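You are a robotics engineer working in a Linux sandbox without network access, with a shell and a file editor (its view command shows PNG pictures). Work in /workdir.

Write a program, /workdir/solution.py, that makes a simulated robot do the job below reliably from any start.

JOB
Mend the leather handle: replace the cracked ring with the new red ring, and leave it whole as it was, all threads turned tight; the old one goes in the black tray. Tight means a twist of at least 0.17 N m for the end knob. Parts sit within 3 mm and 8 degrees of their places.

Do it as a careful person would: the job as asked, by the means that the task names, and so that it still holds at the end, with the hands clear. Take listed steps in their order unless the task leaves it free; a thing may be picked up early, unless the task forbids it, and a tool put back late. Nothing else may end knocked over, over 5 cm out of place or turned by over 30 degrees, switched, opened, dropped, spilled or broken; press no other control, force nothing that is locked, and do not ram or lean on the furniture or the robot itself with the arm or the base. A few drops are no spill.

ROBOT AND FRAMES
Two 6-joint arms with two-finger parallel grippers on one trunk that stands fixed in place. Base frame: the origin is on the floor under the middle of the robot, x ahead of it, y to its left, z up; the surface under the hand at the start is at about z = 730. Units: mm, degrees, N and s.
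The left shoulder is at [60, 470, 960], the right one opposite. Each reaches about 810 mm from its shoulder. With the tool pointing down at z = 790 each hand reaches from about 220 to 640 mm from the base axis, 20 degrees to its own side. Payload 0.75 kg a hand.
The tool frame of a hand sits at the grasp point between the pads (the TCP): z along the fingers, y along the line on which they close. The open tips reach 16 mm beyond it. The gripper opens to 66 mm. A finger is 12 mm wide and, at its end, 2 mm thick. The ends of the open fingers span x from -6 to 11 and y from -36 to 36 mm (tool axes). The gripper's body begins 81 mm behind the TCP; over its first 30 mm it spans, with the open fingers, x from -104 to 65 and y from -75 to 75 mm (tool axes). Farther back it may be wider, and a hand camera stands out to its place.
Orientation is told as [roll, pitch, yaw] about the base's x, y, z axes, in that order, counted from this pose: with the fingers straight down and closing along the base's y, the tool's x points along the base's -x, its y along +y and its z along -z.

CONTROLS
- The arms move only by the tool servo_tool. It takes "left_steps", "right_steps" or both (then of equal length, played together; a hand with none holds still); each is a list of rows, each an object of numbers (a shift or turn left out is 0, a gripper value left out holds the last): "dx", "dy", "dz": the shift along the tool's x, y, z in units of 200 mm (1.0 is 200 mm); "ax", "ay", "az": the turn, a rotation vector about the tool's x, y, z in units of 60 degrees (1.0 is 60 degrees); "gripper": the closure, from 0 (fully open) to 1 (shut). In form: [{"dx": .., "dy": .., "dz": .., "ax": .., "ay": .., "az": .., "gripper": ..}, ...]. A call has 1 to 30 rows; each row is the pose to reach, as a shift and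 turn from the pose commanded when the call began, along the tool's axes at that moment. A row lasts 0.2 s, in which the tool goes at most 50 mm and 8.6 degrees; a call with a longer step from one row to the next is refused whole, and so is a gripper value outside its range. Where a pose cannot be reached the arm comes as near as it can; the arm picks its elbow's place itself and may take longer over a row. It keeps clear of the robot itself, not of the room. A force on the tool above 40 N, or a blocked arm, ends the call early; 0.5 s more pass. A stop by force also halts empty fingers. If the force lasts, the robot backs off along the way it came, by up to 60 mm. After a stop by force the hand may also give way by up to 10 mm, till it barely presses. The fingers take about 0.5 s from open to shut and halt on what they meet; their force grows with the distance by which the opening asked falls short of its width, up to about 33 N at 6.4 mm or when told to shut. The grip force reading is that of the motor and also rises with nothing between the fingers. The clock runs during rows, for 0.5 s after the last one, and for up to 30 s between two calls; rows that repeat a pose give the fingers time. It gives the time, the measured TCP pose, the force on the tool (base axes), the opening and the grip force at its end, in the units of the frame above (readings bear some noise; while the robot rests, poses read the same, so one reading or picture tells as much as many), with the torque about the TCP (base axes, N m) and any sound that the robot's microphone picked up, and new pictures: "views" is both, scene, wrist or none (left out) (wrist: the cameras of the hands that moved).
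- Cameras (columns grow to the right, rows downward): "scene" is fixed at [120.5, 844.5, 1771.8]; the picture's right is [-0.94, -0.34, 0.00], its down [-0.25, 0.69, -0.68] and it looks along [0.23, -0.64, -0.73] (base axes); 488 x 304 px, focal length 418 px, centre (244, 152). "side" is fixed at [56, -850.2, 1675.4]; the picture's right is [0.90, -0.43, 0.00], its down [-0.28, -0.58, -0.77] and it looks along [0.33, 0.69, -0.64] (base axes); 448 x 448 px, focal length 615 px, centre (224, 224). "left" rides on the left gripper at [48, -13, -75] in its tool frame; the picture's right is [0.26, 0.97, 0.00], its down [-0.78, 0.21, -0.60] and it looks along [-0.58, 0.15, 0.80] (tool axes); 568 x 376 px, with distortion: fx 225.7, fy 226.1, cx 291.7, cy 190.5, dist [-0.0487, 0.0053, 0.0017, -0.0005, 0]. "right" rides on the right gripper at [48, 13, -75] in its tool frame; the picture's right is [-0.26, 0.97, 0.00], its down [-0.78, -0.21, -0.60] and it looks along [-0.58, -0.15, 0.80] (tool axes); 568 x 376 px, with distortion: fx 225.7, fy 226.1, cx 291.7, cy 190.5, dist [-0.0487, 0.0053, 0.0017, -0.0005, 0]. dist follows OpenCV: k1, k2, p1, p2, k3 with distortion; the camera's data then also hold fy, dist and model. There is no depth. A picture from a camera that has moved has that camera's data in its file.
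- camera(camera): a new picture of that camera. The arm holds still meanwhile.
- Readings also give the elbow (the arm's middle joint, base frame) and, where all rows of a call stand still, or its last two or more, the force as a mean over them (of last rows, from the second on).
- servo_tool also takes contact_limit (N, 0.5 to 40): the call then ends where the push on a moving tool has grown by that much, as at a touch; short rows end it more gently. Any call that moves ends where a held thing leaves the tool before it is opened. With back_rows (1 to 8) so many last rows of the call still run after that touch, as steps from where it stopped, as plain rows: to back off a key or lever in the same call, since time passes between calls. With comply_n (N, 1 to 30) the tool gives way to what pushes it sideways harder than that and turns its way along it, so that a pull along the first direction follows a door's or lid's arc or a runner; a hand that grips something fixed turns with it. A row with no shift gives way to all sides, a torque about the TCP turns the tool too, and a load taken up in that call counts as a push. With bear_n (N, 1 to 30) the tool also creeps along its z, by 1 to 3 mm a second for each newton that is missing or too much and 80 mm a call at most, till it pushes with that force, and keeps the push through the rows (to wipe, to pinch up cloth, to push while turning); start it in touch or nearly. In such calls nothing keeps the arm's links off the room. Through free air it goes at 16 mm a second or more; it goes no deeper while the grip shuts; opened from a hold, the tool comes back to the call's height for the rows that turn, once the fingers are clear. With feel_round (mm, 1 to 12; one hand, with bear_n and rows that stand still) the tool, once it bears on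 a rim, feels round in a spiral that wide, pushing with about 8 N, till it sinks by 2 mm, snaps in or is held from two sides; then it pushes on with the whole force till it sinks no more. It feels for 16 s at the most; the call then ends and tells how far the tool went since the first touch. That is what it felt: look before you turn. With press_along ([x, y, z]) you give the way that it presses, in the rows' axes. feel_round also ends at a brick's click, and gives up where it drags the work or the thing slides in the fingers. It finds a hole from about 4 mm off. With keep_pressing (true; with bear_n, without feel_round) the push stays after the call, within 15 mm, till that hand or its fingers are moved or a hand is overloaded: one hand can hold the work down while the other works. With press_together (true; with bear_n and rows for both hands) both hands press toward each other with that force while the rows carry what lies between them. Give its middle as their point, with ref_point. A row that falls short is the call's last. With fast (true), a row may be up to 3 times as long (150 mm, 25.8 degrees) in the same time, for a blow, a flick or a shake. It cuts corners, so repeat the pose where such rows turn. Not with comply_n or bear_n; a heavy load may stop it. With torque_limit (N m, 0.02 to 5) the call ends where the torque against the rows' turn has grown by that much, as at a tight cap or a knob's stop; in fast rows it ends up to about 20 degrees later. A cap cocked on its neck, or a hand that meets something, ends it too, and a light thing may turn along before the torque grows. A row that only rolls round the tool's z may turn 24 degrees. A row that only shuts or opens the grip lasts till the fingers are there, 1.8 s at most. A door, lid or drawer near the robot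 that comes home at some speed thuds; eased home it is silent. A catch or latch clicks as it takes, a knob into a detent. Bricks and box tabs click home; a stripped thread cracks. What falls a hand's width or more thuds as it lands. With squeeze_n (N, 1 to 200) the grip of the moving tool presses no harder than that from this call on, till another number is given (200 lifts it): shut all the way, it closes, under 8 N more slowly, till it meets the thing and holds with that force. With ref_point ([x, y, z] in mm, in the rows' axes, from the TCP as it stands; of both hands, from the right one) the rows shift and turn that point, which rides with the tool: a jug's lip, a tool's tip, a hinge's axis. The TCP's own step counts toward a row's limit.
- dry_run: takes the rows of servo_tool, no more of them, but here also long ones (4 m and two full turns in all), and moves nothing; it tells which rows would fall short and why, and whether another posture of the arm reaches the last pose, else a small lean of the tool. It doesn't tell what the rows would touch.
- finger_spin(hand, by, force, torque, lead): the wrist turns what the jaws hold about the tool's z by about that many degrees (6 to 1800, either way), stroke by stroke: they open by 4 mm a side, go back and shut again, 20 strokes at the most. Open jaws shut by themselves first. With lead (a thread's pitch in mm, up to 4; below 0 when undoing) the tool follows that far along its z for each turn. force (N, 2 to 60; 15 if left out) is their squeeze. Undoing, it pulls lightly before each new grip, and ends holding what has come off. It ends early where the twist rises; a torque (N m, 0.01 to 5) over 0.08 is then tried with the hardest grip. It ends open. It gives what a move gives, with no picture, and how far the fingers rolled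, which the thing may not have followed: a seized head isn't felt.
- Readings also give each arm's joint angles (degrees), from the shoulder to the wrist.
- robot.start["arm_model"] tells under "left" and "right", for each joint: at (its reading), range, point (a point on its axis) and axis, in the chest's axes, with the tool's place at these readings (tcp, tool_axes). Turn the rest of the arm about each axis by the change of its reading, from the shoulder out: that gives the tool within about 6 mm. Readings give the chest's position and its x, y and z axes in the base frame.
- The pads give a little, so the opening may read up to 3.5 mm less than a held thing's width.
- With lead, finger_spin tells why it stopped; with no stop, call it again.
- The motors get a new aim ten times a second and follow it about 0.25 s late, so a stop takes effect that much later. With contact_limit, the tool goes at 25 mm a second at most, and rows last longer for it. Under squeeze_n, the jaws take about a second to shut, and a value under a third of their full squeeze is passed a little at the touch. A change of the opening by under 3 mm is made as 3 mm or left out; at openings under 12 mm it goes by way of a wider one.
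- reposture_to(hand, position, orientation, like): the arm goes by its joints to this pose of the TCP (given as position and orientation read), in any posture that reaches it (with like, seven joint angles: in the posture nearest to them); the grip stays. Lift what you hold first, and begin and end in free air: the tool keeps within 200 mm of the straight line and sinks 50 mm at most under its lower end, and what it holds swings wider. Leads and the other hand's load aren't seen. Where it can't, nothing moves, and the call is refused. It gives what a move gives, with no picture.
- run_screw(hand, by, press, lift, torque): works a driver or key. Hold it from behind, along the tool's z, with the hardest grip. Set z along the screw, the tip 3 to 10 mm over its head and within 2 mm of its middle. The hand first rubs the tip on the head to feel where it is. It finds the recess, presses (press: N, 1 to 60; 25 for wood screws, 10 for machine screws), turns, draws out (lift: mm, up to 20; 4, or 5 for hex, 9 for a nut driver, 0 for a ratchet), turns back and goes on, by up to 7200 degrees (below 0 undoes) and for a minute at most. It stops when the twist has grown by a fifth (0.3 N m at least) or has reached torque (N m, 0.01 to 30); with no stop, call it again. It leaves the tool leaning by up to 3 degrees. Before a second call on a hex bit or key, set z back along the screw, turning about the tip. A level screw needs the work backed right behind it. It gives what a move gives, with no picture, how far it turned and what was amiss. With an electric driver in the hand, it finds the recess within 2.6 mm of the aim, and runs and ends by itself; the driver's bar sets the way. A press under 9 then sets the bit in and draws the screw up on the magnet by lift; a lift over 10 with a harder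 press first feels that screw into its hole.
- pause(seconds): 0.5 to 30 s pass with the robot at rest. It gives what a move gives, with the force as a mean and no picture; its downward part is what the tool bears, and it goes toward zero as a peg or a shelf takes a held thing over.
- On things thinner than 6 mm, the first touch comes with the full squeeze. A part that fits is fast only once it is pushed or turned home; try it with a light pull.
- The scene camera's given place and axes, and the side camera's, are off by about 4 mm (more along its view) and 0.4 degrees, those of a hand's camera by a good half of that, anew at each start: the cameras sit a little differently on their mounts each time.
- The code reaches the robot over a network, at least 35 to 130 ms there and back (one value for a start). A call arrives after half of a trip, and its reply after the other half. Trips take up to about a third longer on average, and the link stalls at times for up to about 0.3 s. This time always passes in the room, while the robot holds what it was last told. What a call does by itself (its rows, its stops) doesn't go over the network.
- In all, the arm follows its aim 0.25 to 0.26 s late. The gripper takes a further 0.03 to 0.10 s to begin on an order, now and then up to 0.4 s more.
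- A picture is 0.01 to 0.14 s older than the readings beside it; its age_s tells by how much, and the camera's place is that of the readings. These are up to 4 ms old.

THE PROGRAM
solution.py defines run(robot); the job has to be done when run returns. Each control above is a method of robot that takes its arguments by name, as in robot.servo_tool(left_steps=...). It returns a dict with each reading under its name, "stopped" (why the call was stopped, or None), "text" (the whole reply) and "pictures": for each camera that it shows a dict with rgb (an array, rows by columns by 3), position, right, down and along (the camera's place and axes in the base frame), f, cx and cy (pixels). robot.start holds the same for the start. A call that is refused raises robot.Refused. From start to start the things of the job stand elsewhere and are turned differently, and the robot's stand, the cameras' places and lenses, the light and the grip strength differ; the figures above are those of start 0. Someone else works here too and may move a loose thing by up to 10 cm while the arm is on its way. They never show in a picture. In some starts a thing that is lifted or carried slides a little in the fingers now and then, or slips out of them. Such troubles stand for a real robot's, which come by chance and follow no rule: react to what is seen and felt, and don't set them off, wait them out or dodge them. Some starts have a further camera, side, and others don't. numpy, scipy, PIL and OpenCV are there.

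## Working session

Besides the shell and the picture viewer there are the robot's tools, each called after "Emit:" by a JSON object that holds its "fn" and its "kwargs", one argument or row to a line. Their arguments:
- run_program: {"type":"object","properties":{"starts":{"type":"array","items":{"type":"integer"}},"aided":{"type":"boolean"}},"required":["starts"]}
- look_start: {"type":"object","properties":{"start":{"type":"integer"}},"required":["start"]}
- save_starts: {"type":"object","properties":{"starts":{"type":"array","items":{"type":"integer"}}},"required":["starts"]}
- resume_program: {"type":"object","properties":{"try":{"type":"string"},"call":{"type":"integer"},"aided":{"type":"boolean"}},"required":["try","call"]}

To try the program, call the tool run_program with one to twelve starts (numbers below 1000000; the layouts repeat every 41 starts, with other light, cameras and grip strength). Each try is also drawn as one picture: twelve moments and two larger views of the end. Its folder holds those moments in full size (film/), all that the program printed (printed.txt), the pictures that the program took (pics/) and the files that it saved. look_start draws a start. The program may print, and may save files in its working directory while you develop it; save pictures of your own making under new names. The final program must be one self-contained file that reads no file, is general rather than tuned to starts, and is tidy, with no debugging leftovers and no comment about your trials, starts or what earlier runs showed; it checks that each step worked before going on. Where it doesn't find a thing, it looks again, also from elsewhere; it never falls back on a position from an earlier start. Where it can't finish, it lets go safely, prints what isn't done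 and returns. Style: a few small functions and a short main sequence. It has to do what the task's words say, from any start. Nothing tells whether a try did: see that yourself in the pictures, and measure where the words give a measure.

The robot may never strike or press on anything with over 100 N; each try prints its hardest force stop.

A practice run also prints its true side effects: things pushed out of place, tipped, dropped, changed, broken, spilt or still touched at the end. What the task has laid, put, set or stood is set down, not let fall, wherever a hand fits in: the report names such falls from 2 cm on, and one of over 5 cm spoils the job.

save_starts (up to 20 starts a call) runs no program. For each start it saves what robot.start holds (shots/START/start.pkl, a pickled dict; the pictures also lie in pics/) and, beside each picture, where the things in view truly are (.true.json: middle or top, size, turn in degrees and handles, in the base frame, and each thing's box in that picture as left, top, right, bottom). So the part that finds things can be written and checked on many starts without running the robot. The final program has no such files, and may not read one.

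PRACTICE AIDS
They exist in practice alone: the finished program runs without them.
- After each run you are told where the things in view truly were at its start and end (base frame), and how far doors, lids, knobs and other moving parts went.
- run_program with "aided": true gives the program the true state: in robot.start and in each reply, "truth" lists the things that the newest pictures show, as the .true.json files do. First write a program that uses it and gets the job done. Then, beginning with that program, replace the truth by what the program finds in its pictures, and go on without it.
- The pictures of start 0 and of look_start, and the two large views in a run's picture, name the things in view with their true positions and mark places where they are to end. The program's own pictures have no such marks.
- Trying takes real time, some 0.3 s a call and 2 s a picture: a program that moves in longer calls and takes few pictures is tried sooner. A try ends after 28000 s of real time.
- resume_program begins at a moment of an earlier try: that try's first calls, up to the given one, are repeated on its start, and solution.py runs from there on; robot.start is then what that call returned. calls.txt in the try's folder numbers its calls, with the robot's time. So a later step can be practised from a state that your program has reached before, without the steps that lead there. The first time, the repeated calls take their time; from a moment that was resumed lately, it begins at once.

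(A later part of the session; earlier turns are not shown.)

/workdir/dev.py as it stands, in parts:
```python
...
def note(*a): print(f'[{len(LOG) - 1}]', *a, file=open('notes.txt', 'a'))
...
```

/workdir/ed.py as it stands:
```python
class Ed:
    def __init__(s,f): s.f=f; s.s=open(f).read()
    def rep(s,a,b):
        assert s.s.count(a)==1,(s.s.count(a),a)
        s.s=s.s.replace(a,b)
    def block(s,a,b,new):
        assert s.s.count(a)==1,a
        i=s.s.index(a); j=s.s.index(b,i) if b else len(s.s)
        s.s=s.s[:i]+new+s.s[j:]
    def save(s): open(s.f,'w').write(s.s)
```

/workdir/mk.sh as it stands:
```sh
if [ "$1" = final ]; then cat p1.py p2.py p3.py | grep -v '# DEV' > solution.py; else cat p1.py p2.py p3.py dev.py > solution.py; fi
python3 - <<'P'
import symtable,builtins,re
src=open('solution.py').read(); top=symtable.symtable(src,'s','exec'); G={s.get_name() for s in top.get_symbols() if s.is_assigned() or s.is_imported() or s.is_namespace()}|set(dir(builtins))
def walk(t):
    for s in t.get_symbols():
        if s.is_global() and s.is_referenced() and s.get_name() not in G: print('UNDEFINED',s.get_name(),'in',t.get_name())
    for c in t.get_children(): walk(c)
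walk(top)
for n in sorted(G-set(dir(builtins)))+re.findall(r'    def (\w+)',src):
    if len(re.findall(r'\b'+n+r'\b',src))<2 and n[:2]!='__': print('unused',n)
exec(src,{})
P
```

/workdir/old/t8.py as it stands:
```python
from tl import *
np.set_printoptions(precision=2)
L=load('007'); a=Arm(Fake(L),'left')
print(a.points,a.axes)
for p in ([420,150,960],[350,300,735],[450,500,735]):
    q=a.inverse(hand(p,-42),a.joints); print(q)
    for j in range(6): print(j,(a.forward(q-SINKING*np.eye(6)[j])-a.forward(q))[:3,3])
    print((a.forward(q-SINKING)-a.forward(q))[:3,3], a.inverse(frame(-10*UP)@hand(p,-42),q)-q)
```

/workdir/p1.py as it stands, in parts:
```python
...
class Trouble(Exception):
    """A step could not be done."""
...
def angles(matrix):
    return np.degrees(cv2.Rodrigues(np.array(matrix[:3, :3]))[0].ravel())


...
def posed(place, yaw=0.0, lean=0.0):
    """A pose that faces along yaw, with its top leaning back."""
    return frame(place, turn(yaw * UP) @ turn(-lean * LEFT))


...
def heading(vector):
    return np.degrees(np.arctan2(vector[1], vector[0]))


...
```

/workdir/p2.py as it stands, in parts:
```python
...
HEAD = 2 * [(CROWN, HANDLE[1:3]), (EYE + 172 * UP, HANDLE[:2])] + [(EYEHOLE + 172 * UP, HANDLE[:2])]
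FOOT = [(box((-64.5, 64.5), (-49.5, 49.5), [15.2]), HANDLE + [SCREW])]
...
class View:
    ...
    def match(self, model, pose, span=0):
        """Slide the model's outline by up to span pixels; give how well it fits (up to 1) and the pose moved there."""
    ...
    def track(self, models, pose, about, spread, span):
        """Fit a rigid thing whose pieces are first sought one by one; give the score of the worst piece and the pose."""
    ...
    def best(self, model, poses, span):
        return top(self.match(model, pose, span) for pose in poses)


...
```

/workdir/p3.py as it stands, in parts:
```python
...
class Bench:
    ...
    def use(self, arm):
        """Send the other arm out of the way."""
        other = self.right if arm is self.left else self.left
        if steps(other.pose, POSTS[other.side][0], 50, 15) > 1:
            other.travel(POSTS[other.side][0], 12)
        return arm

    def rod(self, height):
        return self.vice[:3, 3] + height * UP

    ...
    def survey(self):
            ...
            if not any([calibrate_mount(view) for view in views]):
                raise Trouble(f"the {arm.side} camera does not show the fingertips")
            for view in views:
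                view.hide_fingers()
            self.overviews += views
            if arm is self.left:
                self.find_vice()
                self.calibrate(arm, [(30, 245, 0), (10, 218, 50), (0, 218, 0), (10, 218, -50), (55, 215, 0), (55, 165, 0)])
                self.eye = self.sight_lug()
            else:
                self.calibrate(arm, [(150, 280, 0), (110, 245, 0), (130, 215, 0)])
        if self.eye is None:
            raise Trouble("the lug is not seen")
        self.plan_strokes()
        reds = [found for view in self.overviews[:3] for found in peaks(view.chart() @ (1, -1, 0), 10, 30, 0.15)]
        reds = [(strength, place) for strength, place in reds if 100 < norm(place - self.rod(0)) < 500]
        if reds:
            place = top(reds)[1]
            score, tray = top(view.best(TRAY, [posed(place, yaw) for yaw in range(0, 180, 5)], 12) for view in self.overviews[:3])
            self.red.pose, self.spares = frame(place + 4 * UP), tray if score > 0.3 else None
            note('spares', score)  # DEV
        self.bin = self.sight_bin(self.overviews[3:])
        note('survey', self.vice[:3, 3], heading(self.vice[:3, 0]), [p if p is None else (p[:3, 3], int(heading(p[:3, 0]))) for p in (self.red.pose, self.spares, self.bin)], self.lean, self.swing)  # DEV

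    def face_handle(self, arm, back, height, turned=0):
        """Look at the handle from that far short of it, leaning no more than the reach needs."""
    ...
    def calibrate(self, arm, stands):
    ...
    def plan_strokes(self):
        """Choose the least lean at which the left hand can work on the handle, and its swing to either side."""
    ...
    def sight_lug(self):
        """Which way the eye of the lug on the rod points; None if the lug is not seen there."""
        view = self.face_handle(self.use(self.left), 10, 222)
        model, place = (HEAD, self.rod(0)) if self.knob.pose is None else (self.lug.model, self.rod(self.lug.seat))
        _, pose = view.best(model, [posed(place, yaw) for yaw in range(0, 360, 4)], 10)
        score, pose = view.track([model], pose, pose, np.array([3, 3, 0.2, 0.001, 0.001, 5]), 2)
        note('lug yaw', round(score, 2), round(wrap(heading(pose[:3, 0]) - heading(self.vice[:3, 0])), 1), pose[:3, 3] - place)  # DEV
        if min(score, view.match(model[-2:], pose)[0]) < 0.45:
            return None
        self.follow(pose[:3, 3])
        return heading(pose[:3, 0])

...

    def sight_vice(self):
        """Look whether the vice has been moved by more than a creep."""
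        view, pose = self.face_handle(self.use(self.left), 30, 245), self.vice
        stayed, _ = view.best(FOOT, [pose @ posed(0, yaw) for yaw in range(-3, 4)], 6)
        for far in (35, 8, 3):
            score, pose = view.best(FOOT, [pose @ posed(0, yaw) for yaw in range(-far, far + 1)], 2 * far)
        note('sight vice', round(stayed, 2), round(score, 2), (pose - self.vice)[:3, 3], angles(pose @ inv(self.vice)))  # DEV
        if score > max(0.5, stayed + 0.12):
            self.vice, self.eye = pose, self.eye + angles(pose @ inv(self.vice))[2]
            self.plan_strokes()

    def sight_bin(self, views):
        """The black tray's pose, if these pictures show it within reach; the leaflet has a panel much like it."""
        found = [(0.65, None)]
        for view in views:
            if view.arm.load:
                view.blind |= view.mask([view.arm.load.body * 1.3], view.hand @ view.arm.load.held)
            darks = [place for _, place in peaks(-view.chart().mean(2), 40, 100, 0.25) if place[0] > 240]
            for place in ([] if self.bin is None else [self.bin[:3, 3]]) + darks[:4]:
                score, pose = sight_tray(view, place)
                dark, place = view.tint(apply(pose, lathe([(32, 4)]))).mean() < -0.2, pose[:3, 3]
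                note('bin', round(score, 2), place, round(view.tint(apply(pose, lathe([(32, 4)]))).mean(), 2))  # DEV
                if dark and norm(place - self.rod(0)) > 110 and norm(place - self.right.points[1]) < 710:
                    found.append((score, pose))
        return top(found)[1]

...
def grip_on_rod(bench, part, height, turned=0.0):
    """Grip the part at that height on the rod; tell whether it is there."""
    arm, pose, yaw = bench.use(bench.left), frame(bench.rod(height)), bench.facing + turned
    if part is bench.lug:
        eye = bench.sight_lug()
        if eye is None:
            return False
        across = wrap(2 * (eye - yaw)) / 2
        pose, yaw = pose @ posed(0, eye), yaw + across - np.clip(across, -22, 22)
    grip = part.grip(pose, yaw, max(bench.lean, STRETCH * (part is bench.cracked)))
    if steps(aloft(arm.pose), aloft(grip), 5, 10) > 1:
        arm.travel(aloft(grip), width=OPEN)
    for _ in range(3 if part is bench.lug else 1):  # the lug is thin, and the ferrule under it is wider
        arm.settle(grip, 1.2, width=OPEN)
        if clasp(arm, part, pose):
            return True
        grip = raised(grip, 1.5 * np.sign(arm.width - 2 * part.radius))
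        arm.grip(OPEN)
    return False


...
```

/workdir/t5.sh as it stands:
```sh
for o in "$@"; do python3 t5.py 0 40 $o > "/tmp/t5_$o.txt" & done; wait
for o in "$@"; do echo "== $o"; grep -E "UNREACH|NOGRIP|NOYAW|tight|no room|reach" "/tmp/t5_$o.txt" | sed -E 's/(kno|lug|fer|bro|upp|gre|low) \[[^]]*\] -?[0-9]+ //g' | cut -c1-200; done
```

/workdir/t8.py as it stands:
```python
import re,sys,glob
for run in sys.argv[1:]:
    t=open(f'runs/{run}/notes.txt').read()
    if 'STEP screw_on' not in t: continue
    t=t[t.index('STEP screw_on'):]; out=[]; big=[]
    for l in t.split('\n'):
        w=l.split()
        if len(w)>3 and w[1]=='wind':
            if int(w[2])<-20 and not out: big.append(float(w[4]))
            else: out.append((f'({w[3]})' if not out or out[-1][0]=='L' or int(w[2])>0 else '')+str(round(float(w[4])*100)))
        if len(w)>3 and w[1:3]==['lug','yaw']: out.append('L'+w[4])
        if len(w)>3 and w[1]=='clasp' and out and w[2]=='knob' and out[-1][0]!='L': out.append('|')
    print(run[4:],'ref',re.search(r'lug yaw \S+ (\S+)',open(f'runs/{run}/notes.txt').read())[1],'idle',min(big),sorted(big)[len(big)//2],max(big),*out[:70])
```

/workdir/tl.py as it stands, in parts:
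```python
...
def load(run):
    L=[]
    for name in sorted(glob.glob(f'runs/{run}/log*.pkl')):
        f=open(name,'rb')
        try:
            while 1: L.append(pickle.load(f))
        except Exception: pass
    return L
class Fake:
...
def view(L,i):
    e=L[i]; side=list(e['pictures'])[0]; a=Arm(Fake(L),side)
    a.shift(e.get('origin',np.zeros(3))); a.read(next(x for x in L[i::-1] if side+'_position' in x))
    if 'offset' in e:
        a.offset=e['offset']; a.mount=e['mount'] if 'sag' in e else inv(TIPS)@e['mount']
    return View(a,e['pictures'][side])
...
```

```bash
cd /workdir && cat > e.py <<'E'
from ed import Ed
e=Ed('p3.py')
e.rep('''                self.eye = self.sight_lug()
            else:
                self.calibrate(arm, [(150, 280, 0), (110, 245, 0), (130, 215, 0)])
        if self.eye is None:
            raise Trouble("the lug is not seen")
        self.plan_strokes()
''','''                eye = self.sight_lug()
            else:
                self.calibrate(arm, [(150, 280, 0), (110, 245, 0), (130, 215, 0)])
        if eye is None:
            raise Trouble("the lug is not seen")
        self.eye = eye
        self.plan_strokes()
''')
e.rep('''        model, place = (HEAD, self.rod(0)) if''','''        self.track_vice(view)
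        model, place = (HEAD, self.rod(0)) if''')
e.block('''    def sight_vice(self):''','''    def sight_bin(''','''    def sight_vice(self):
        self.track_vice(self.face_handle(self.use(self.left), 30, 245))

    def track_vice(self, view):
        """Note how the vice has turned, and where it stands if it has been moved by more than a creep."""
        stayed, pose = view.best(FOOT, [self.vice @ posed(0, yaw) for yaw in range(-5, 6)], 6)
        for far in (35, 8, 3):
            _, pose = view.best(FOOT, [pose @ posed(0, yaw) for yaw in range(-far, far + 1)], 2 * far)
        moved = view.match(FOOT, pose)[0] > stayed + 0.12
        score, foot = view.track([FOOT], pose, pose, np.array([6, 6, 5, 0.001, 0.001, 5]), 2)
        note('sight vice', round(stayed, 2), round(score, 2), moved, (pose - self.vice)[:3, 3], angles(foot @ inv(self.vice)))  # DEV
        if score > 0.5:
            self.eye += angles(foot @ inv(self.vice))[2]
            self.vice = posed((pose if moved else self.vice)[:3, 3], heading(foot[:3, 0]))
            if moved:
                self.plan_strokes()

''')
e.save()
E
python3 e.py; cat > e.py <<'E'
from tl import *
import tl
for d in sorted(glob.glob('runs/019_*')+glob.glob('runs/021*')):
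    L=load(d[5:]); o=[]; b=Bench(Fake(L))
    tl.note=lambda *a:o.append(f'{a[1]}/{a[2]}{"M" if a[3] else ""}:{a[5][2]:.1f}')
    for i,e in enumerate(L):
        if e['call']=='camera' and ('sight_vice' in e['where'] or 'sight_lug' in e['where']):
            b.vice=e['vice']; b.track_vice(view(L,i))
    print(d[5:],*o)
E
python3 e.py; bash mk.sh; bash t5.sh "0 0" "14 14"
```

```text
019_start11 0.77/0.78:0.1 0.81/0.78:-0.2 0.81/0.79:-0.7 0.78/0.72:-0.3 0.81/0.78:-0.1 0.81/0.77:-0.3
019_start12 0.81/0.81:0.1 0.72/0.72:-1.1 0.83/0.84:-1.5 0.8/0.8:-1.5 0.8/0.82:-1.4 0.84/0.83:-1.6
019_start14 0.78/0.78:0.3 0.55/0.78M:8.6 0.72/0.71:-0.5 0.82/0.83:-0.5 0.84/0.84:-0.5 0.86/0.86:-0.4 0.84/0.85:-0.4 0.86/0.85:-0.4 0.85/0.86:-0.3
019_start15 0.8/0.8:0.2 0.76/0.75:-0.0 0.79/0.78:0.0 0.77/0.76:-0.0 0.78/0.78:0.0 0.78/0.78:-0.1
019_start17 0.83/0.81:0.1 0.85/0.81:0.0 0.82/0.82:0.0 0.83/0.83:0.1 0.81/0.77:0.0 0.82/0.78:0.1 0.84/0.81:0.1 0.84/0.81:0.1
019_start19 0.85/0.85:0.2 0.85/0.86:0.3 0.85/0.85:0.2 0.86/0.86:0.2 0.83/0.83:-0.0 0.87/0.87:0.3 0.83/0.84:0.1 0.87/0.87:0.2
019_start32 0.81/0.82:0.2 0.81/0.81:0.1 0.77/0.78:0.0 0.8/0.8:0.1 0.82/0.81:-0.0 0.79/0.8:0.0
019_start33 0.87/0.87:0.1 0.86/0.87:0.3 0.87/0.88:0.1 0.86/0.86:0.3 0.86/0.86:0.2 0.86/0.86:0.2 0.86/0.87:-0.5
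021_start12 0.83/0.82:0.1 0.87/0.87:-1.7 0.82/0.79:-1.7 0.84/0.81:-1.7 0.77/0.77:-2.3 0.77/0.78:-2.3 0.81/0.81:-2.4 0.84/0.82:-2.2
UNDEFINED scored in top
unused say
unused things
== 0 0
== 14 14
```

```bash
cd /workdir && cat > e.py <<'E'
from ed import Ed
e=Ed('p3.py')
e.rep("pose, yaw = pose @ posed(0, eye), yaw","pose, yaw = posed(bench.rod(height), eye), yaw")
e.save()
E
python3 e.py; bash mk.sh; grep -n "^REPLAY" solution.py
```

```text
UNDEFINED scored in top
unused say
unused things
1348:REPLAY = None
```

Emit:
{"fn": "run_program", "kwargs": {
  "starts": [14,18,19,22,23,24,25,26,27,28,29,31],
  "aided": true
}}

```text
start 14: the program ran to its end; ended at 1306 s after 652 calls; force stops 0; side effects: none; picture: runs/022_start14/film.png
truly, at the start (base frame, mm): handle vice middle [481.0, 76.0, 825.0], turned -85.0 degrees; brown ring middle [480.0, 76.0, 801.0], turned -85.0 degrees; cream ring middle [480.0, 76.0, 815.0], turned -85.0 degrees; red ring middle [425.0, 346.0, 741.0], turned -86.0 degrees; cream ring middle [480.0, 76.0, 843.0], turned -85.0 degrees; green ring middle [480.0, 76.0, 857.0], turned -85.0 degrees; cream ring middle [480.0, 76.0, 871.0], turned -85.0 degrees; brown ring middle [480.0, 76.0, 885.0], turned -85.0 degrees; ferrule middle [480.0, 76.0, 897.0], turned -85.0 degrees; strap lug middle [481.0, 65.0, 906.0], turned -85.0 degrees; end knob middle [480.0, 76.0, 921.0], turned -85.0 degrees; cracked ring middle [480.0, 76.0, 829.0], turned -85.0 degrees; black tray top [486.0, -235.0, 734.0], turned -88.0 degrees; black tray middle [486.0, -235.0, 737.0], turned -88.0 degrees; spares tray middle [425.0, 346.0, 737.0], turned -86.0 degrees
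truly, at the end (base frame, mm): handle vice middle [479.0, 75.0, 825.0], turned -86.0 degrees; brown ring middle [478.0, 75.0, 801.0], turned -86.0 degrees; cream ring middle [478.0, 75.0, 815.0], turned -86.0 degrees; red ring middle [478.0, 76.0, 829.0], turned -81.0 degrees; cream ring middle [478.0, 76.0, 843.0], turned -86.0 degrees; green ring middle [478.0, 76.0, 857.0], turned -28.0 degrees; cream ring middle [478.0, 76.0, 871.0], turned -81.0 degrees; brown ring middle [478.0, 76.0, 885.0], turned -81.0 degrees; ferrule middle [478.0, 76.0, 897.0], turned -39.0 degrees; strap lug middle [479.0, 65.0, 906.0], turned -85.0 degrees; end knob middle [478.0, 75.0, 921.0], turned -106.0 degrees; cracked ring middle [496.0, -230.0, 741.0], turned -11.0 degrees; black tray top [486.0, -235.0, 734.0], turned -88.0 degrees
The handle is mended.

start 18: the program ran to its end; ended at 1075 s after 507 calls; force stops 0; side effects: none; picture: runs/022_start18/film.png
truly, at the start (base frame, mm): handle vice middle [426.0, 113.0, 825.0], turned -84.0 degrees; brown ring middle [425.0, 112.0, 801.0], turned -84.0 degrees; cream ring middle [425.0, 112.0, 815.0], turned -84.0 degrees; red ring middle [366.0, 409.0, 741.0], turned -75.0 degrees; cream ring middle [425.0, 112.0, 843.0], turned -84.0 degrees; green ring middle [425.0, 112.0, 857.0], turned -84.0 degrees; cream ring middle [425.0, 112.0, 871.0], turned -84.0 degrees; brown ring middle [425.0, 112.0, 885.0], turned -84.0 degrees; ferrule middle [425.0, 112.0, 897.0], turned -84.0 degrees; strap lug middle [426.0, 102.0, 906.0], turned -84.0 degrees; end knob middle [425.0, 112.0, 921.0], turned -84.0 degrees; cracked ring middle [425.0, 112.0, 829.0], turned -84.0 degrees; black tray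 top [423.0, -178.0, 734.0], turned -89.0 degrees; black tray middle [423.0, -178.0, 737.0], turned -89.0 degrees; spares tray middle [366.0, 409.0, 737.0], turned -75.0 degrees
truly, at the end (base frame, mm): handle vice middle [424.0, 112.0, 825.0], turned -85.0 degrees; brown ring middle [423.0, 112.0, 801.0], turned -85.0 degrees; cream ring middle [423.0, 112.0, 815.0], turned -85.0 degrees; red ring middle [423.0, 112.0, 829.0], turned -110.0 degrees; cream ring middle [423.0, 112.0, 843.0], turned -84.0 degrees; green ring middle [423.0, 112.0, 857.0], turned -64.0 degrees; cream ring middle [423.0, 113.0, 871.0], turned -80.0 degrees; brown ring middle [423.0, 112.0, 885.0], turned -84.0 degrees; ferrule middle [423.0, 112.0, 897.0], turned -54.0 degrees; strap lug middle [424.0, 102.0, 906.0], turned -83.0 degrees; end knob middle [423.0, 112.0, 921.0], turned 158.0 degrees; cracked ring middle [434.0, -183.0, 741.0], turned -68.0 degrees; black tray top [424.0, -177.0, 734.0], turned -89.0 degrees; spares tray middle [366.0, 409.0, 737.0], turned -75.0 degrees
The handle is mended.

start 19: the program ran to its end; ended at 1297 s after 628 calls; force stops 0; side effects: none; picture: runs/022_start19/film.png
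truly, at the start (base frame, mm): handle vice middle [520.0, 221.0, 825.0], turned -94.0 degrees; brown ring middle [519.0, 221.0, 801.0], turned -94.0 degrees; cream ring middle [519.0, 221.0, 815.0], turned -94.0 degrees; red ring middle [459.0, 493.0, 741.0], turned -115.0 degrees; cream ring middle [519.0, 221.0, 843.0], turned -94.0 degrees; green ring middle [519.0, 221.0, 857.0], turned -94.0 degrees; cream ring middle [519.0, 221.0, 871.0], turned -94.0 degrees; brown ring middle [519.0, 221.0, 885.0], turned -94.0 degrees; ferrule middle [519.0, 221.0, 897.0], turned -94.0 degrees; strap lug middle [518.0, 211.0, 906.0], turned -94.0 degrees; end knob middle [519.0, 221.0, 921.0], turned -94.0 degrees; cracked ring middle [519.0, 221.0, 829.0], turned -94.0 degrees; black tray top [535.0, -95.0, 734.0], turned -98.0 degrees; spares tray middle [459.0, 493.0, 737.0], turned -115.0 degrees; black tray middle [535.0, -95.0, 737.0], turned -98.0 degrees
truly, at the end (base frame, mm): handle vice middle [518.0, 220.0, 825.0], turned -96.0 degrees; brown ring middle [516.0, 220.0, 801.0], turned -96.0 degrees; cream ring middle [516.0, 220.0, 815.0], turned -96.0 degrees; red ring middle [516.0, 220.0, 829.0], turned -148.0 degrees; cream ring middle [517.0, 220.0, 843.0], turned -69.0 degrees; green ring middle [516.0, 220.0, 857.0], turned -90.0 degrees; cream ring middle [516.0, 220.0, 871.0], turned -100.0 degrees; brown ring middle [516.0, 220.0, 885.0], turned -160.0 degrees; ferrule middle [516.0, 220.0, 897.0], turned -102.0 degrees; strap lug middle [516.0, 210.0, 906.0], turned -95.0 degrees; end knob middle [517.0, 220.0, 921.0], turned -54.0 degrees; cracked ring middle [557.0, -83.0, 741.0], turned -94.0 degrees; black tray top [535.0, -95.0, 734.0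], turned -98.0 degrees; spares tray middle [459.0, 493.0, 737.0], turned -115.0 degrees
The handle is mended.

start 22: the program ran to its end; ended at 1043 s after 493 calls; force stops 0; side effects: none; picture: runs/022_start22/film.png
truly, at the start (base frame, mm): handle vice middle [410.0, 105.0, 825.0], turned -90.0 degrees; brown ring middle [409.0, 105.0, 801.0], turned -90.0 degrees; cream ring middle [409.0, 105.0, 815.0], turned -90.0 degrees; red ring middle [405.0, 407.0, 741.0], turned -119.0 degrees; cream ring middle [409.0, 105.0, 843.0], turned -90.0 degrees; green ring middle [409.0, 105.0, 857.0], turned -90.0 degrees; cream ring middle [409.0, 105.0, 871.0], turned -90.0 degrees; brown ring middle [409.0, 105.0, 885.0], turned -90.0 degrees; ferrule middle [409.0, 105.0, 897.0], turned -90.0 degrees; strap lug middle [409.0, 95.0, 906.0], turned -90.0 degrees; end knob middle [409.0, 105.0, 921.0], turned -90.0 degrees; cracked ring middle [409.0, 105.0, 829.0], turned -90.0 degrees; black tray top [453.0, -186.0, 734.0], turned -89.0 degrees; black tray middle [453.0, -186.0, 737.0], turned -89.0 degrees; spares tray middle [405.0, 407.0, 737.0], turned -119.0 degrees
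truly, at the end (base frame, mm): handle vice middle [410.0, 106.0, 825.0], turned -90.0 degrees; brown ring middle [409.0, 106.0, 801.0], turned -90.0 degrees; cream ring middle [409.0, 106.0, 815.0], turned -90.0 degrees; red ring middle [408.0, 106.0, 829.0], turned -154.0 degrees; cream ring middle [408.0, 106.0, 843.0], turned -59.0 degrees; green ring middle [409.0, 105.0, 857.0], turned -88.0 degrees; cream ring middle [408.0, 105.0, 871.0], turned -88.0 degrees; brown ring middle [408.0, 106.0, 885.0], turned -71.0 degrees; ferrule middle [408.0, 105.0, 897.0], turned -121.0 degrees; strap lug middle [408.0, 95.0, 906.0], turned -89.0 degrees; end knob middle [409.0, 106.0, 921.0], turned 111.0 degrees; cracked ring middle [466.0, -187.0, 741.0], turned -51.0 degrees; black tray top [453.0, -186.0, 734.0], turned -89.0 degrees; spares tray middle [405.0, 407.0, 737.0], turned -119.0 degrees
The handle is mended.

start 23: the program ran to its end; ended at 1083 s after 510 calls; force stops 0; side effects: none; picture: runs/022_start23/film.png
truly, at the start (base frame, mm): handle vice middle [386.0, 220.0, 825.0], turned -87.0 degrees; brown ring middle [385.0, 220.0, 801.0], turned -87.0 degrees; cream ring middle [385.0, 220.0, 815.0], turned -87.0 degrees; red ring middle [301.0, 506.0, 741.0], turned -98.0 degrees; cream ring middle [385.0, 220.0, 843.0], turned -87.0 degrees; green ring middle [385.0, 220.0, 857.0], turned -87.0 degrees; cream ring middle [385.0, 220.0, 871.0], turned -87.0 degrees; brown ring middle [385.0, 220.0, 885.0], turned -87.0 degrees; ferrule middle [385.0, 220.0, 897.0], turned -87.0 degrees; strap lug middle [386.0, 209.0, 906.0], turned -87.0 degrees; end knob middle [385.0, 220.0, 921.0], turned -87.0 degrees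; cracked ring middle [385.0, 220.0, 829.0], turned -87.0 degrees; black tray top [367.0, -84.0, 734.0], turned -96.0 degrees; spares tray middle [301.0, 506.0, 737.0], turned -98.0 degrees
truly, at the end (base frame, mm): handle vice middle [386.0, 220.0, 825.0], turned -87.0 degrees; brown ring middle [385.0, 220.0, 801.0], turned -87.0 degrees; cream ring middle [385.0, 220.0, 815.0], turned -87.0 degrees; red ring middle [384.0, 220.0, 829.0], turned 116.0 degrees; cream ring middle [385.0, 220.0, 843.0], turned -116.0 degrees; green ring middle [385.0, 220.0, 857.0], turned -136.0 degrees; cream ring middle [385.0, 220.0, 871.0], turned -87.0 degrees; brown ring middle [385.0, 220.0, 885.0], turned -56.0 degrees; ferrule middle [385.0, 220.0, 897.0], turned -86.0 degrees; strap lug middle [385.0, 210.0, 906.0], turned -86.0 degrees; end knob middle [385.0, 220.0, 921.0], turned 163.0 degrees; cracked ring middle [371.0, -80.0, 741.0], turned -28.0 degrees; black tray top [367.0, -84.0, 734.0], turned -96.0 degrees; spares tray middle [301.0, 506.0, 737.0], turned -98.0 degrees
The handle is mended.

start 24: the program ran to its end; ended at 1132 s after 529 calls; force stops 0; side effects: none; picture: runs/022_start24/film.png
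truly, at the start (base frame, mm): handle vice middle [391.0, 161.0, 825.0], turned -83.0 degrees; brown ring middle [390.0, 161.0, 801.0], turned -83.0 degrees; cream ring middle [390.0, 161.0, 815.0], turned -83.0 degrees; red ring middle [380.0, 423.0, 741.0], turned -86.0 degrees; cream ring middle [390.0, 161.0, 843.0], turned -83.0 degrees; green ring middle [390.0, 161.0, 857.0], turned -83.0 degrees; cream ring middle [390.0, 161.0, 871.0], turned -83.0 degrees; brown ring middle [390.0, 161.0, 885.0], turned -83.0 degrees; ferrule middle [390.0, 161.0, 897.0], turned -83.0 degrees; strap lug middle [391.0, 151.0, 906.0], turned -83.0 degrees; end knob middle [390.0, 161.0, 921.0], turned -83.0 degrees; cracked ring middle [390.0, 161.0, 829.0], turned -83.0 degrees; black tray top [401.0, -141.0, 734.0], turned -73.0 degrees; black tray middle [401.0, -141.0, 737.0], turned -73.0 degrees; spares tray middle [380.0, 423.0, 737.0], turned -86.0 degrees; leaflet middle [675.0, 208.0, 863.0], turned -96.0 degrees
truly, at the end (base frame, mm): handle vice middle [390.0, 161.0, 825.0], turned -83.0 degrees; brown ring middle [389.0, 161.0, 801.0], turned -83.0 degrees; cream ring middle [389.0, 161.0, 815.0], turned -83.0 degrees; red ring middle [389.0, 160.0, 829.0], turned -119.0 degrees; cream ring middle [389.0, 160.0, 843.0], turned -83.0 degrees; green ring middle [389.0, 161.0, 857.0], turned -44.0 degrees; cream ring middle [389.0, 161.0, 871.0], turned 74.0 degrees; brown ring middle [389.0, 161.0, 885.0], turned 75.0 degrees; ferrule middle [389.0, 161.0, 897.0], turned -62.0 degrees; strap lug middle [390.0, 151.0, 906.0], turned -83.0 degrees; end knob middle [389.0, 161.0, 921.0], turned 113.0 degrees; cracked ring middle [415.0, -148.0, 741.0],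 turned -117.0 degrees; black tray top [401.0, -141.0, 734.0], turned -73.0 degrees; spares tray middle [380.0, 423.0, 737.0], turned -86.0 degrees
survey: the handle in its vice was not found
put on the upper cream ring: a part slipped out of the fingers
The handle is mended.

start 25: the program ran to its end; ended at 1168 s after 550 calls; force stops 0; side effects: none; picture: runs/022_start25/film.png
truly, at the start (base frame, mm): handle vice middle [448.0, 112.0, 825.0], turned -98.0 degrees; brown ring middle [447.0, 112.0, 801.0], turned -98.0 degrees; cream ring middle [447.0, 112.0, 815.0], turned -98.0 degrees; red ring middle [388.0, 390.0, 741.0], turned -94.0 degrees; cream ring middle [447.0, 112.0, 843.0], turned -98.0 degrees; green ring middle [447.0, 112.0, 857.0], turned -98.0 degrees; cream ring middle [447.0, 112.0, 871.0], turned -98.0 degrees; brown ring middle [447.0, 112.0, 885.0], turned -98.0 degrees; ferrule middle [447.0, 112.0, 897.0], turned -98.0 degrees; strap lug middle [445.0, 102.0, 906.0], turned -98.0 degrees; end knob middle [447.0, 112.0, 921.0], turned -98.0 degrees; cracked ring middle [447.0, 112.0, 829.0], turned -98.0 degrees; black tray top [410.0, -165.0, 734.0], turned -90.0 degrees; spares tray middle [388.0, 390.0, 737.0], turned -94.0 degrees; black tray middle [410.0, -165.0, 737.0], turned -90.0 degrees; leaflet middle [718.0, 179.0, 863.0], turned -89.0 degrees
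truly, at the end (base frame, mm): handle vice middle [447.0, 113.0, 825.0], turned -98.0 degrees; brown ring middle [445.0, 113.0, 801.0], turned -98.0 degrees; cream ring middle [445.0, 113.0, 815.0], turned -98.0 degrees; red ring middle [446.0, 113.0, 829.0], turned -122.0 degrees; cream ring middle [446.0, 113.0, 843.0], turned -113.0 degrees; green ring middle [446.0, 113.0, 857.0], turned -102.0 degrees; cream ring middle [446.0, 113.0, 871.0], turned -168.0 degrees; brown ring middle [446.0, 113.0, 885.0], turned -72.0 degrees; ferrule middle [446.0, 113.0, 897.0], turned -128.0 degrees; strap lug middle [444.0, 102.0, 906.0], turned -97.0 degrees; end knob middle [446.0, 113.0, 921.0], turned -58.0 degrees; cracked ring middle [418.0, -164.0, 741.0], turned 122.0 degrees; black tray top [410.0, -165.0, 734.0], turned -90.0 degrees; spares tray middle [388.0, 390.0, 737.0], turned -94.0 degrees
The handle is mended.

start 26: the program ran to its end; ended at 1034 s after 475 calls; force stops 0; side effects: none; picture: runs/022_start26/film.png
truly, at the start (base frame, mm): handle vice middle [481.0, 226.0, 825.0], turned -87.0 degrees; brown ring middle [480.0, 226.0, 801.0], turned -87.0 degrees; cream ring middle [480.0, 226.0, 815.0], turned -87.0 degrees; red ring middle [403.0, 478.0, 741.0], turned -95.0 degrees; cream ring middle [480.0, 226.0, 843.0], turned -87.0 degrees; green ring middle [480.0, 226.0, 857.0], turned -87.0 degrees; cream ring middle [480.0, 226.0, 871.0], turned -87.0 degrees; brown ring middle [480.0, 226.0, 885.0], turned -87.0 degrees; ferrule middle [480.0, 226.0, 897.0], turned -87.0 degrees; strap lug middle [481.0, 215.0, 906.0], turned -87.0 degrees; end knob middle [480.0, 226.0, 921.0], turned -87.0 degrees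; cracked ring middle [481.0, 226.0, 829.0], turned -87.0 degrees; black tray top [503.0, -91.0, 734.0], turned -102.0 degrees; spares tray middle [403.0, 478.0, 737.0], turned -95.0 degrees
truly, at the end (base frame, mm): handle vice middle [481.0, 226.0, 825.0], turned -87.0 degrees; brown ring middle [480.0, 226.0, 801.0], turned -87.0 degrees; cream ring middle [480.0, 226.0, 815.0], turned -87.0 degrees; red ring middle [480.0, 225.0, 829.0], turned -137.0 degrees; cream ring middle [480.0, 225.0, 843.0], turned -89.0 degrees; green ring middle [480.0, 225.0, 857.0], turned -104.0 degrees; cream ring middle [480.0, 225.0, 871.0], turned -105.0 degrees; brown ring middle [480.0, 225.0, 885.0], turned -106.0 degrees; ferrule middle [480.0, 225.0, 897.0], turned 2.0 degrees; strap lug middle [481.0, 215.0, 906.0], turned -85.0 degrees; end knob middle [480.0, 226.0, 921.0], turned -177.0 degrees; cracked ring middle [508.0, -91.0, 741.0], turned -96.0 degrees; black tray top [503.0, -91.0, 734.0], turned -102.0 degrees; spares tray middle [403.0, 478.0, 737.0], turned -95.0 degrees
The handle is mended.

start 27: the program ran to its end; ended at 1084 s after 505 calls; force stops 0; side effects: none; picture: runs/022_start27/film.png
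truly, at the start (base frame, mm): handle vice middle [413.0, 165.0, 825.0], turned -79.0 degrees; brown ring middle [412.0, 165.0, 801.0], turned -79.0 degrees; cream ring middle [412.0, 165.0, 815.0], turned -79.0 degrees; red ring middle [323.0, 452.0, 741.0], turned -63.0 degrees; cream ring middle [412.0, 165.0, 843.0], turned -79.0 degrees; green ring middle [412.0, 165.0, 857.0], turned -79.0 degrees; cream ring middle [412.0, 165.0, 871.0], turned -79.0 degrees; brown ring middle [412.0, 165.0, 885.0], turned -79.0 degrees; ferrule middle [412.0, 165.0, 897.0], turned -79.0 degrees; strap lug middle [414.0, 154.0, 906.0], turned -79.0 degrees; end knob middle [412.0, 165.0, 921.0], turned -79.0 degrees; cracked ring middle [412.0, 165.0, 829.0], turned -79.0 degrees; black tray top [405.0, -143.0, 734.0], turned -101.0 degrees; black tray middle [405.0, -143.0, 737.0], turned -101.0 degrees; spares tray middle [323.0, 452.0, 737.0], turned -63.0 degrees; leaflet middle [649.0, 178.0, 863.0], turned -92.0 degrees
truly, at the end (base frame, mm): handle vice middle [413.0, 166.0, 825.0], turned -78.0 degrees; brown ring middle [412.0, 165.0, 801.0], turned -77.0 degrees; cream ring middle [412.0, 165.0, 815.0], turned -77.0 degrees; red ring middle [412.0, 165.0, 829.0], turned -112.0 degrees; cream ring middle [412.0, 165.0, 843.0], turned 69.0 degrees; green ring middle [412.0, 165.0, 857.0], turned -77.0 degrees; cream ring middle [412.0, 165.0, 871.0], turned -47.0 degrees; brown ring middle [412.0, 166.0, 885.0], turned -156.0 degrees; ferrule middle [412.0, 166.0, 897.0], turned -48.0 degrees; strap lug middle [414.0, 155.0, 906.0], turned -76.0 degrees; end knob middle [412.0, 166.0, 921.0], turned 117.0 degrees; cracked ring middle [418.0, -144.0, 741.0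], turned -122.0 degrees; black tray top [405.0, -143.0, 734.0], turned -101.0 degrees; spares tray middle [323.0, 452.0, 737.0], turned -63.0 degrees
put on the ferrule: the fingers missed the ferrule
The handle is mended.

start 28: the program ran to its end; ended at 1035 s after 474 calls; force stops 0; side effects: none; picture: runs/022_start28/film.png
truly, at the start (base frame, mm): handle vice middle [360.0, 105.0, 825.0], turned -90.0 degrees; brown ring middle [359.0, 105.0, 801.0], turned -90.0 degrees; cream ring middle [359.0, 105.0, 815.0], turned -90.0 degrees; red ring middle [378.0, 401.0, 741.0], turned -71.0 degrees; cream ring middle [359.0, 105.0, 843.0], turned -90.0 degrees; green ring middle [359.0, 105.0, 857.0], turned -90.0 degrees; cream ring middle [359.0, 105.0, 871.0], turned -90.0 degrees; brown ring middle [359.0, 105.0, 885.0], turned -90.0 degrees; ferrule middle [359.0, 105.0, 897.0], turned -90.0 degrees; strap lug middle [359.0, 95.0, 906.0], turned -90.0 degrees; end knob middle [359.0, 105.0, 921.0], turned -90.0 degrees; cracked ring middle [359.0, 105.0, 829.0], turned -90.0 degrees; black tray top [394.0, -188.0, 734.0], turned -92.0 degrees; black tray middle [394.0, -188.0, 737.0], turned -92.0 degrees; spares tray middle [378.0, 401.0, 737.0], turned -71.0 degrees; leaflet middle [678.0, 100.0, 863.0], turned -92.0 degrees
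truly, at the end (base frame, mm): handle vice middle [360.0, 106.0, 825.0], turned -90.0 degrees; brown ring middle [359.0, 106.0, 801.0], turned -90.0 degrees; cream ring middle [359.0, 106.0, 815.0], turned -90.0 degrees; red ring middle [358.0, 106.0, 829.0], turned -116.0 degrees; cream ring middle [358.0, 106.0, 843.0], turned -89.0 degrees; green ring middle [358.0, 106.0, 857.0], turned 81.0 degrees; cream ring middle [358.0, 106.0, 871.0], turned -179.0 degrees; brown ring middle [358.0, 106.0, 885.0], turned 0.0 degrees; ferrule middle [358.0, 106.0, 897.0], turned -80.0 degrees; strap lug middle [358.0, 95.0, 906.0], turned -90.0 degrees; end knob middle [359.0, 106.0, 921.0], turned 167.0 degrees; cracked ring middle [405.0, -191.0, 741.0], turned -76.0 degrees; black tray top [394.0, -188.0, 734.0], turned -92.0 degrees; spares tray middle [378.0, 401.0, 737.0], turned -71.0 degrees
The handle is mended.

start 29: the program ran to its end; ended at 1042 s after 473 calls; force stops 0; side effects: none; picture: runs/022_start29/film.png
truly, at the start (base frame, mm): handle vice middle [376.0, 178.0, 825.0], turned -80.0 degrees; brown ring middle [375.0, 178.0, 801.0], turned -80.0 degrees; cream ring middle [375.0, 178.0, 815.0], turned -80.0 degrees; red ring middle [329.0, 441.0, 741.0], turned -83.0 degrees; cream ring middle [375.0, 178.0, 843.0], turned -80.0 degrees; green ring middle [375.0, 178.0, 857.0], turned -80.0 degrees; cream ring middle [375.0, 178.0, 871.0], turned -80.0 degrees; brown ring middle [375.0, 178.0, 885.0], turned -80.0 degrees; ferrule middle [375.0, 178.0, 897.0], turned -80.0 degrees; strap lug middle [376.0, 167.0, 906.0], turned -80.0 degrees; end knob middle [375.0, 178.0, 921.0], turned -80.0 degrees; cracked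 ring middle [375.0, 178.0, 829.0], turned -80.0 degrees; black tray top [389.0, -149.0, 734.0], turned -92.0 degrees; spares tray middle [329.0, 441.0, 737.0], turned -83.0 degrees; black tray middle [389.0, -149.0, 737.0], turned -92.0 degrees
truly, at the end (base frame, mm): handle vice middle [375.0, 179.0, 825.0], turned -80.0 degrees; brown ring middle [374.0, 179.0, 801.0], turned -80.0 degrees; cream ring middle [374.0, 179.0, 815.0], turned -80.0 degrees; red ring middle [374.0, 179.0, 829.0], turned -121.0 degrees; cream ring middle [374.0, 179.0, 843.0], turned -8.0 degrees; green ring middle [374.0, 179.0, 857.0], turned -81.0 degrees; cream ring middle [374.0, 178.0, 871.0], turned -161.0 degrees; brown ring middle [374.0, 179.0, 885.0], turned -3.0 degrees; ferrule middle [374.0, 179.0, 897.0], turned -84.0 degrees; strap lug middle [376.0, 169.0, 906.0], turned -79.0 degrees; end knob middle [374.0, 179.0, 921.0], turned 174.0 degrees; cracked ring middle [394.0, -151.0, 741.0], turned -118.0 degrees; black tray top [389.0, -149.0, 734.0], turned -92.0 degrees; spares tray middle [329.0, 441.0, 737.0], turned -83.0 degrees
The handle is mended.

start 31: the program ran to its end; ended at 1135 s after 520 calls; force stops 0; side effects: none; picture: runs/022_start31/film.png
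truly, at the start (base frame, mm): handle vice middle [365.0, 120.0, 825.0], turned -85.0 degrees; brown ring middle [364.0, 120.0, 801.0], turned -85.0 degrees; cream ring middle [364.0, 120.0, 815.0], turned -85.0 degrees; red ring middle [301.0, 389.0, 741.0], turned -113.0 degrees; cream ring middle [364.0, 120.0, 843.0], turned -85.0 degrees; green ring middle [364.0, 120.0, 857.0], turned -85.0 degrees; cream ring middle [364.0, 120.0, 871.0], turned -85.0 degrees; brown ring middle [364.0, 120.0, 885.0], turned -85.0 degrees; ferrule middle [364.0, 120.0, 897.0], turned -85.0 degrees; strap lug middle [364.0, 110.0, 906.0], turned -85.0 degrees; end knob middle [364.0, 120.0, 921.0], turned -85.0 degrees; cracked ring middle [364.0, 120.0, 829.0], turned -85.0 degrees; black tray top [386.0, -196.0, 734.0], turned -83.0 degrees; spares tray middle [301.0, 389.0, 737.0], turned -113.0 degrees; black tray middle [386.0, -196.0, 737.0], turned -83.0 degrees; leaflet middle [656.0, 79.0, 863.0], turned -87.0 degrees
truly, at the end (base frame, mm): handle vice middle [365.0, 121.0, 825.0], turned -85.0 degrees; brown ring middle [363.0, 121.0, 801.0], turned -85.0 degrees; cream ring middle [363.0, 121.0, 815.0], turned -85.0 degrees; red ring middle [363.0, 121.0, 829.0], turned -150.0 degrees; cream ring middle [363.0, 121.0, 843.0], turned -84.0 degrees; green ring middle [363.0, 120.0, 857.0], turned -22.0 degrees; cream ring middle [363.0, 121.0, 871.0], turned -85.0 degrees; brown ring middle [363.0, 120.0, 885.0], turned -60.0 degrees; ferrule middle [363.0, 120.0, 897.0], turned -51.0 degrees; strap lug middle [364.0, 110.0, 906.0], turned -85.0 degrees; end knob middle [364.0, 120.0, 921.0], turned 156.0 degrees; cracked ring middle [401.0, -197.0, 741.0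], turned -23.0 degrees; black tray top [386.0, -196.0, 734.0], turned -83.0 degrees; spares tray middle [301.0, 389.0, 737.0], turned -113.0 degrees
take off the brown ring: a part slipped out of the fingers
The handle is mended.
```

```bash
cd /workdir; python3 t8.py $(ls runs | grep ^022_) | cut -c1-260; for s in runs/022_*; do echo $s $(grep -E "\] (thread|rubbed)" $s/notes.txt | sed -E 's/^\[[0-9]+\] (t|r)[a-z]+ ([a-z]{3})[a-z ]*\[.* (-?[0-9.]+) *\] .*/\1\2\3/'); done; head -12 runs/022_start24/notes.txt | cut -c1-160; grep -B8 -A12 "missed" runs/022_start27/notes.txt | cut -c1-200
```

```text
start14 ref -1.6 idle -0.04 0.0 0.08 (60)-1 L0.7 (51)2 0 5 17 14 12 18 18 26 29 L-1.1
start18 ref -1.0 idle 0.03 0.05 0.1 L-8.5 L-8.3 L2.0 (53)8 5 11 11 11 10 7 11 13 17 13 27 31 32 L-0.5
start19 ref -1.1 idle -0.01 0.05 0.08 L-4.0 L-3.9 L0.4 (52)7 4 4 4 5 4 7 2 4 6 1 6 6 9 8 10 9 16 10 30 32 37 L-1.1
start22 ref -0.8 idle 0.02 0.04 0.09 L-10.0 L-10.0 L0.7 (53)11 7 15 6 7 8 8 8 3 5 7 3 9 8 10 13 20 23 26 32 39 L-1.2
start23 ref -1.8 idle 0.02 0.06 0.08 L-6.4 L-6.8 L0.2 (52)6 2 11 6 5 9 12 13 8 15 17 21 26 32 34 L-2.5
start24 ref -1.2 idle 0.05 0.09 0.1 L-10.0 L-9.9 L-0.3 (52)9 8 9 9 5 6 6 6 8 8 6 7 8 12 12 18 24 27 26 36 38 L-1.3
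start25 ref -1.2 idle 0.0 0.04 0.11 L-5.9 L-5.9 L1.2 (52)4 4 3 8 5 3 3 9 9 -1 7 8 14 13 12 11 12 20 20 27 28 35 L-0.9
start26 ref -1.4 idle 0.01 0.03 0.08 L-5.4 L-5.5 L1.5 (52)4 5 5 9 8 5 8 12 15 20 24 30 38 L-0.0
start27 ref -0.5 idle 0.03 0.05 0.09 L-5.6 L-5.3 L1.8 (52)7 8 9 10 8 8 8 7 5 4 6 7 12 10 10 17 25 25 29 37 L0.9
start28 ref -1.0 idle 0.01 0.07 0.09 L-7.2 L-7.2 L0.4 (52)7 9 7 6 12 13 9 15 21 23 29 31 39 L-2.1
start29 ref -2.3 idle 0.05 0.07 0.11 L-8.0 L-7.7 L-0.7 (53)10 8 10 7 6 12 10 15 17 21 25 33 35 L-1.4
start31 ref -1.0 idle 0.04 0.05 0.07 L-2.4 L-2.4 L1.1 (52)8 7 10 9 11 8 9 13 8 15 15 16 23 26 29 30 L-1.4
runs/022_start14 tred0.4 rred-22.8 tlow0.2 rlow-15. tgre-5.3 tupp1.4 rupp-14. tbro-7.3 tfer-9.8 tlug-9.4 tkno-0.8 rkno-5.7
runs/022_start18 tred-7.9 tlow-8.2 tgre-9.8 tupp-9.5 tbro-7.9 tfer-7.2 tlug-10.8 tkno0.9 rkno-3.
runs/022_start19 tred-10.3 tlow1.1 rlow-15.2 tgre-9.6 tupp1.3 rupp-15.6 tbro1.2 rbro-13.5 tfer-0.4 rfer-14.4 tlug0.1 rlug-5.5 tkno-4.6
runs/022_start22 tred-9.7 tlow-8.6 tgre-8.5 tupp-8.7 tbro-8. tfer-8.8 tlug-7.1 tkno-3.3
runs/022_start23 tred-9.7 tlow-9.7 tgre-7.6 tupp-9.8 tbro-10. tfer-10.6 tlug-10.2 tkno-4.7
runs/022_start24 tred-9.7 tlow-9.8 tgre-0.7 rgre-12.2 tupp-9.1 tbro-10.2 tfer-10.1 tlug-9.1 tkno-5.4
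runs/022_start25 tred-9.2 tlow-9.2 tgre0.2 rgre-14.3 tupp-0.1 rupp-12.6 tbro-9.5 tfer-6.6 tlug-8. tkno-5.3
runs/022_start26 tred-8.2 tlow-8.7 tgre-8.5 tupp-8.7 tbro-9.1 tfer-9. tlug-7.1 tkno-3.3
runs/022_start27 tred-9.7 tlow-7.8 tgre-9. tupp-9. tbro-9.9 tfer-9.6 tlug-9. tkno-5.6
runs/022_start28 tred-8.8 tlow-10.7 tgre-9.8 tupp-7.6 tbro-8.7 tfer-9.2 tlug-8.7 tkno-4.4
runs/022_start29 tred-8.9 tlow-9.5 tgre-10.2 tupp-8.3 tbro-9.4 tfer-9.3 tlug-9.8 tkno-4.8
runs/022_start31 tred-9.9 tlow-8.3 tgre-9.6 tupp-8.5 tbro-0.9 rbro-16.4 tfer-9.4 tlug-10.6 tkno-5.6
[0] STEP survey [] 0.0
[9] vice [448. 182. 730.] 0.0 [388.1 157.4 725.5]
[11] vice [654.  96. 730.] 0.0 [585.8  54.2 758. ]
[11] TROUBLE the handle in its vice was not found
[11] STEP survey [] 26.9
[20] vice [392. 126. 730.] 0.63 [397.4 147.2 734.7]
[22] sight left 0.74 [ 1.6  1.2 -1.1] [-0.6 -0.1  0.3]
[24] sight left 0.81 [-1.1 -3.3 -0.2] [ 0.3  0.1 -0.1]
[26] sight left 0.72 [-0.5  0.1  0. ] [-0.3  0.  -0.3]
[28] sight left 0.81 [0.7 1.7 0.3] [-0.4  0.   0.2]
[30] sight left 0.72 [ 0.1  2.2 -0.1] [-0.2 -0.3  0.1]
[32] sight left 0.76 [-0.6  1.1 -1.2] [-0.1 -0.2 -0. ]
[320] inspect brown ring [-1.6  0.  -3.7] (0.64, [1.2, -0.1, -0.7], [-0.0, -0.0, 5.0]) (0.69, [1.5, 0.0, -1.6], [-0.0, -0.0, -3.0]) (0.69, [1.2, -0.0, -1.8], [0.0, 5.0, 8.0])
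[320] rod 0.56 [-0.3  0.1 -0. ]
[323] thread brown ring [-0.2 -0.6 -9.9] 0.4 (0, 0)
[327] seat brown ring -1.1 1.8
[328] STEP put_on ['ferrule'] 724.8
[330] ferrule shows 0.53 0.5 [0.09, 0.09] [363.1 325.3 738.8] 0
[332] ferrule shows 0.51 0.38 [0.11, 0.18] [361.7 324.8 738.8] 0
[333] clasp ferrule 12.6 [-0.4 -0.3 -2. ]
[333] TROUBLE the fingers missed the ferrule
[336] sight vice 0.78 0.78 False [0. 0. 0.] [ 0.  -0.   0.1]
[336] STEP put_on ['ferrule'] 738.6
[340] clasp ferrule 12.0 [ 1.   0.3 -1.9]
[343] clasp ferrule 12.0 [ 0.6 -0.5 -1.9]
[351] leads ferrule [(0.29, [362.0, 326.0]), (0.19, [364.0, 322.0]), (0.15, [360.0, 318.0]), (0.08, [438.0, 132.0]), (0.08, [374.0, 112.0]), (0.07, [642.0, 194.0])]
[353] ways [0.75, 0.48]
[353] ferrule shows 0.67 0.56 [0.07, 0.1] [367.5 324.1 730. ] 0
[355] ferrule shows 0.62 0.53 [0.1, 0.12] [367.5 324.3 730. ] 0
[357] ferrule shows 0.63 0.44 [0.13, 0.24] [367.1 324.5 730. ] 0
[358] clasp ferrule 26.0 [ 0.5  0.6 -1.4]
[361] inspect ferrule [ 0.5  0.  -1.4] (0.7, [-0.7, -0.2, -0.2], [-0.0, 0.0, 1.0]) (0.69, [-0.5, -0.1, -0.5], [-0.0, 0.0, -0.0]) (0.72, [-0.8, -0.2, -0.4], [-0.0, 2.0, -0.0])
[361] rod 0.89 [-0.2 -0.  -0. ]
```

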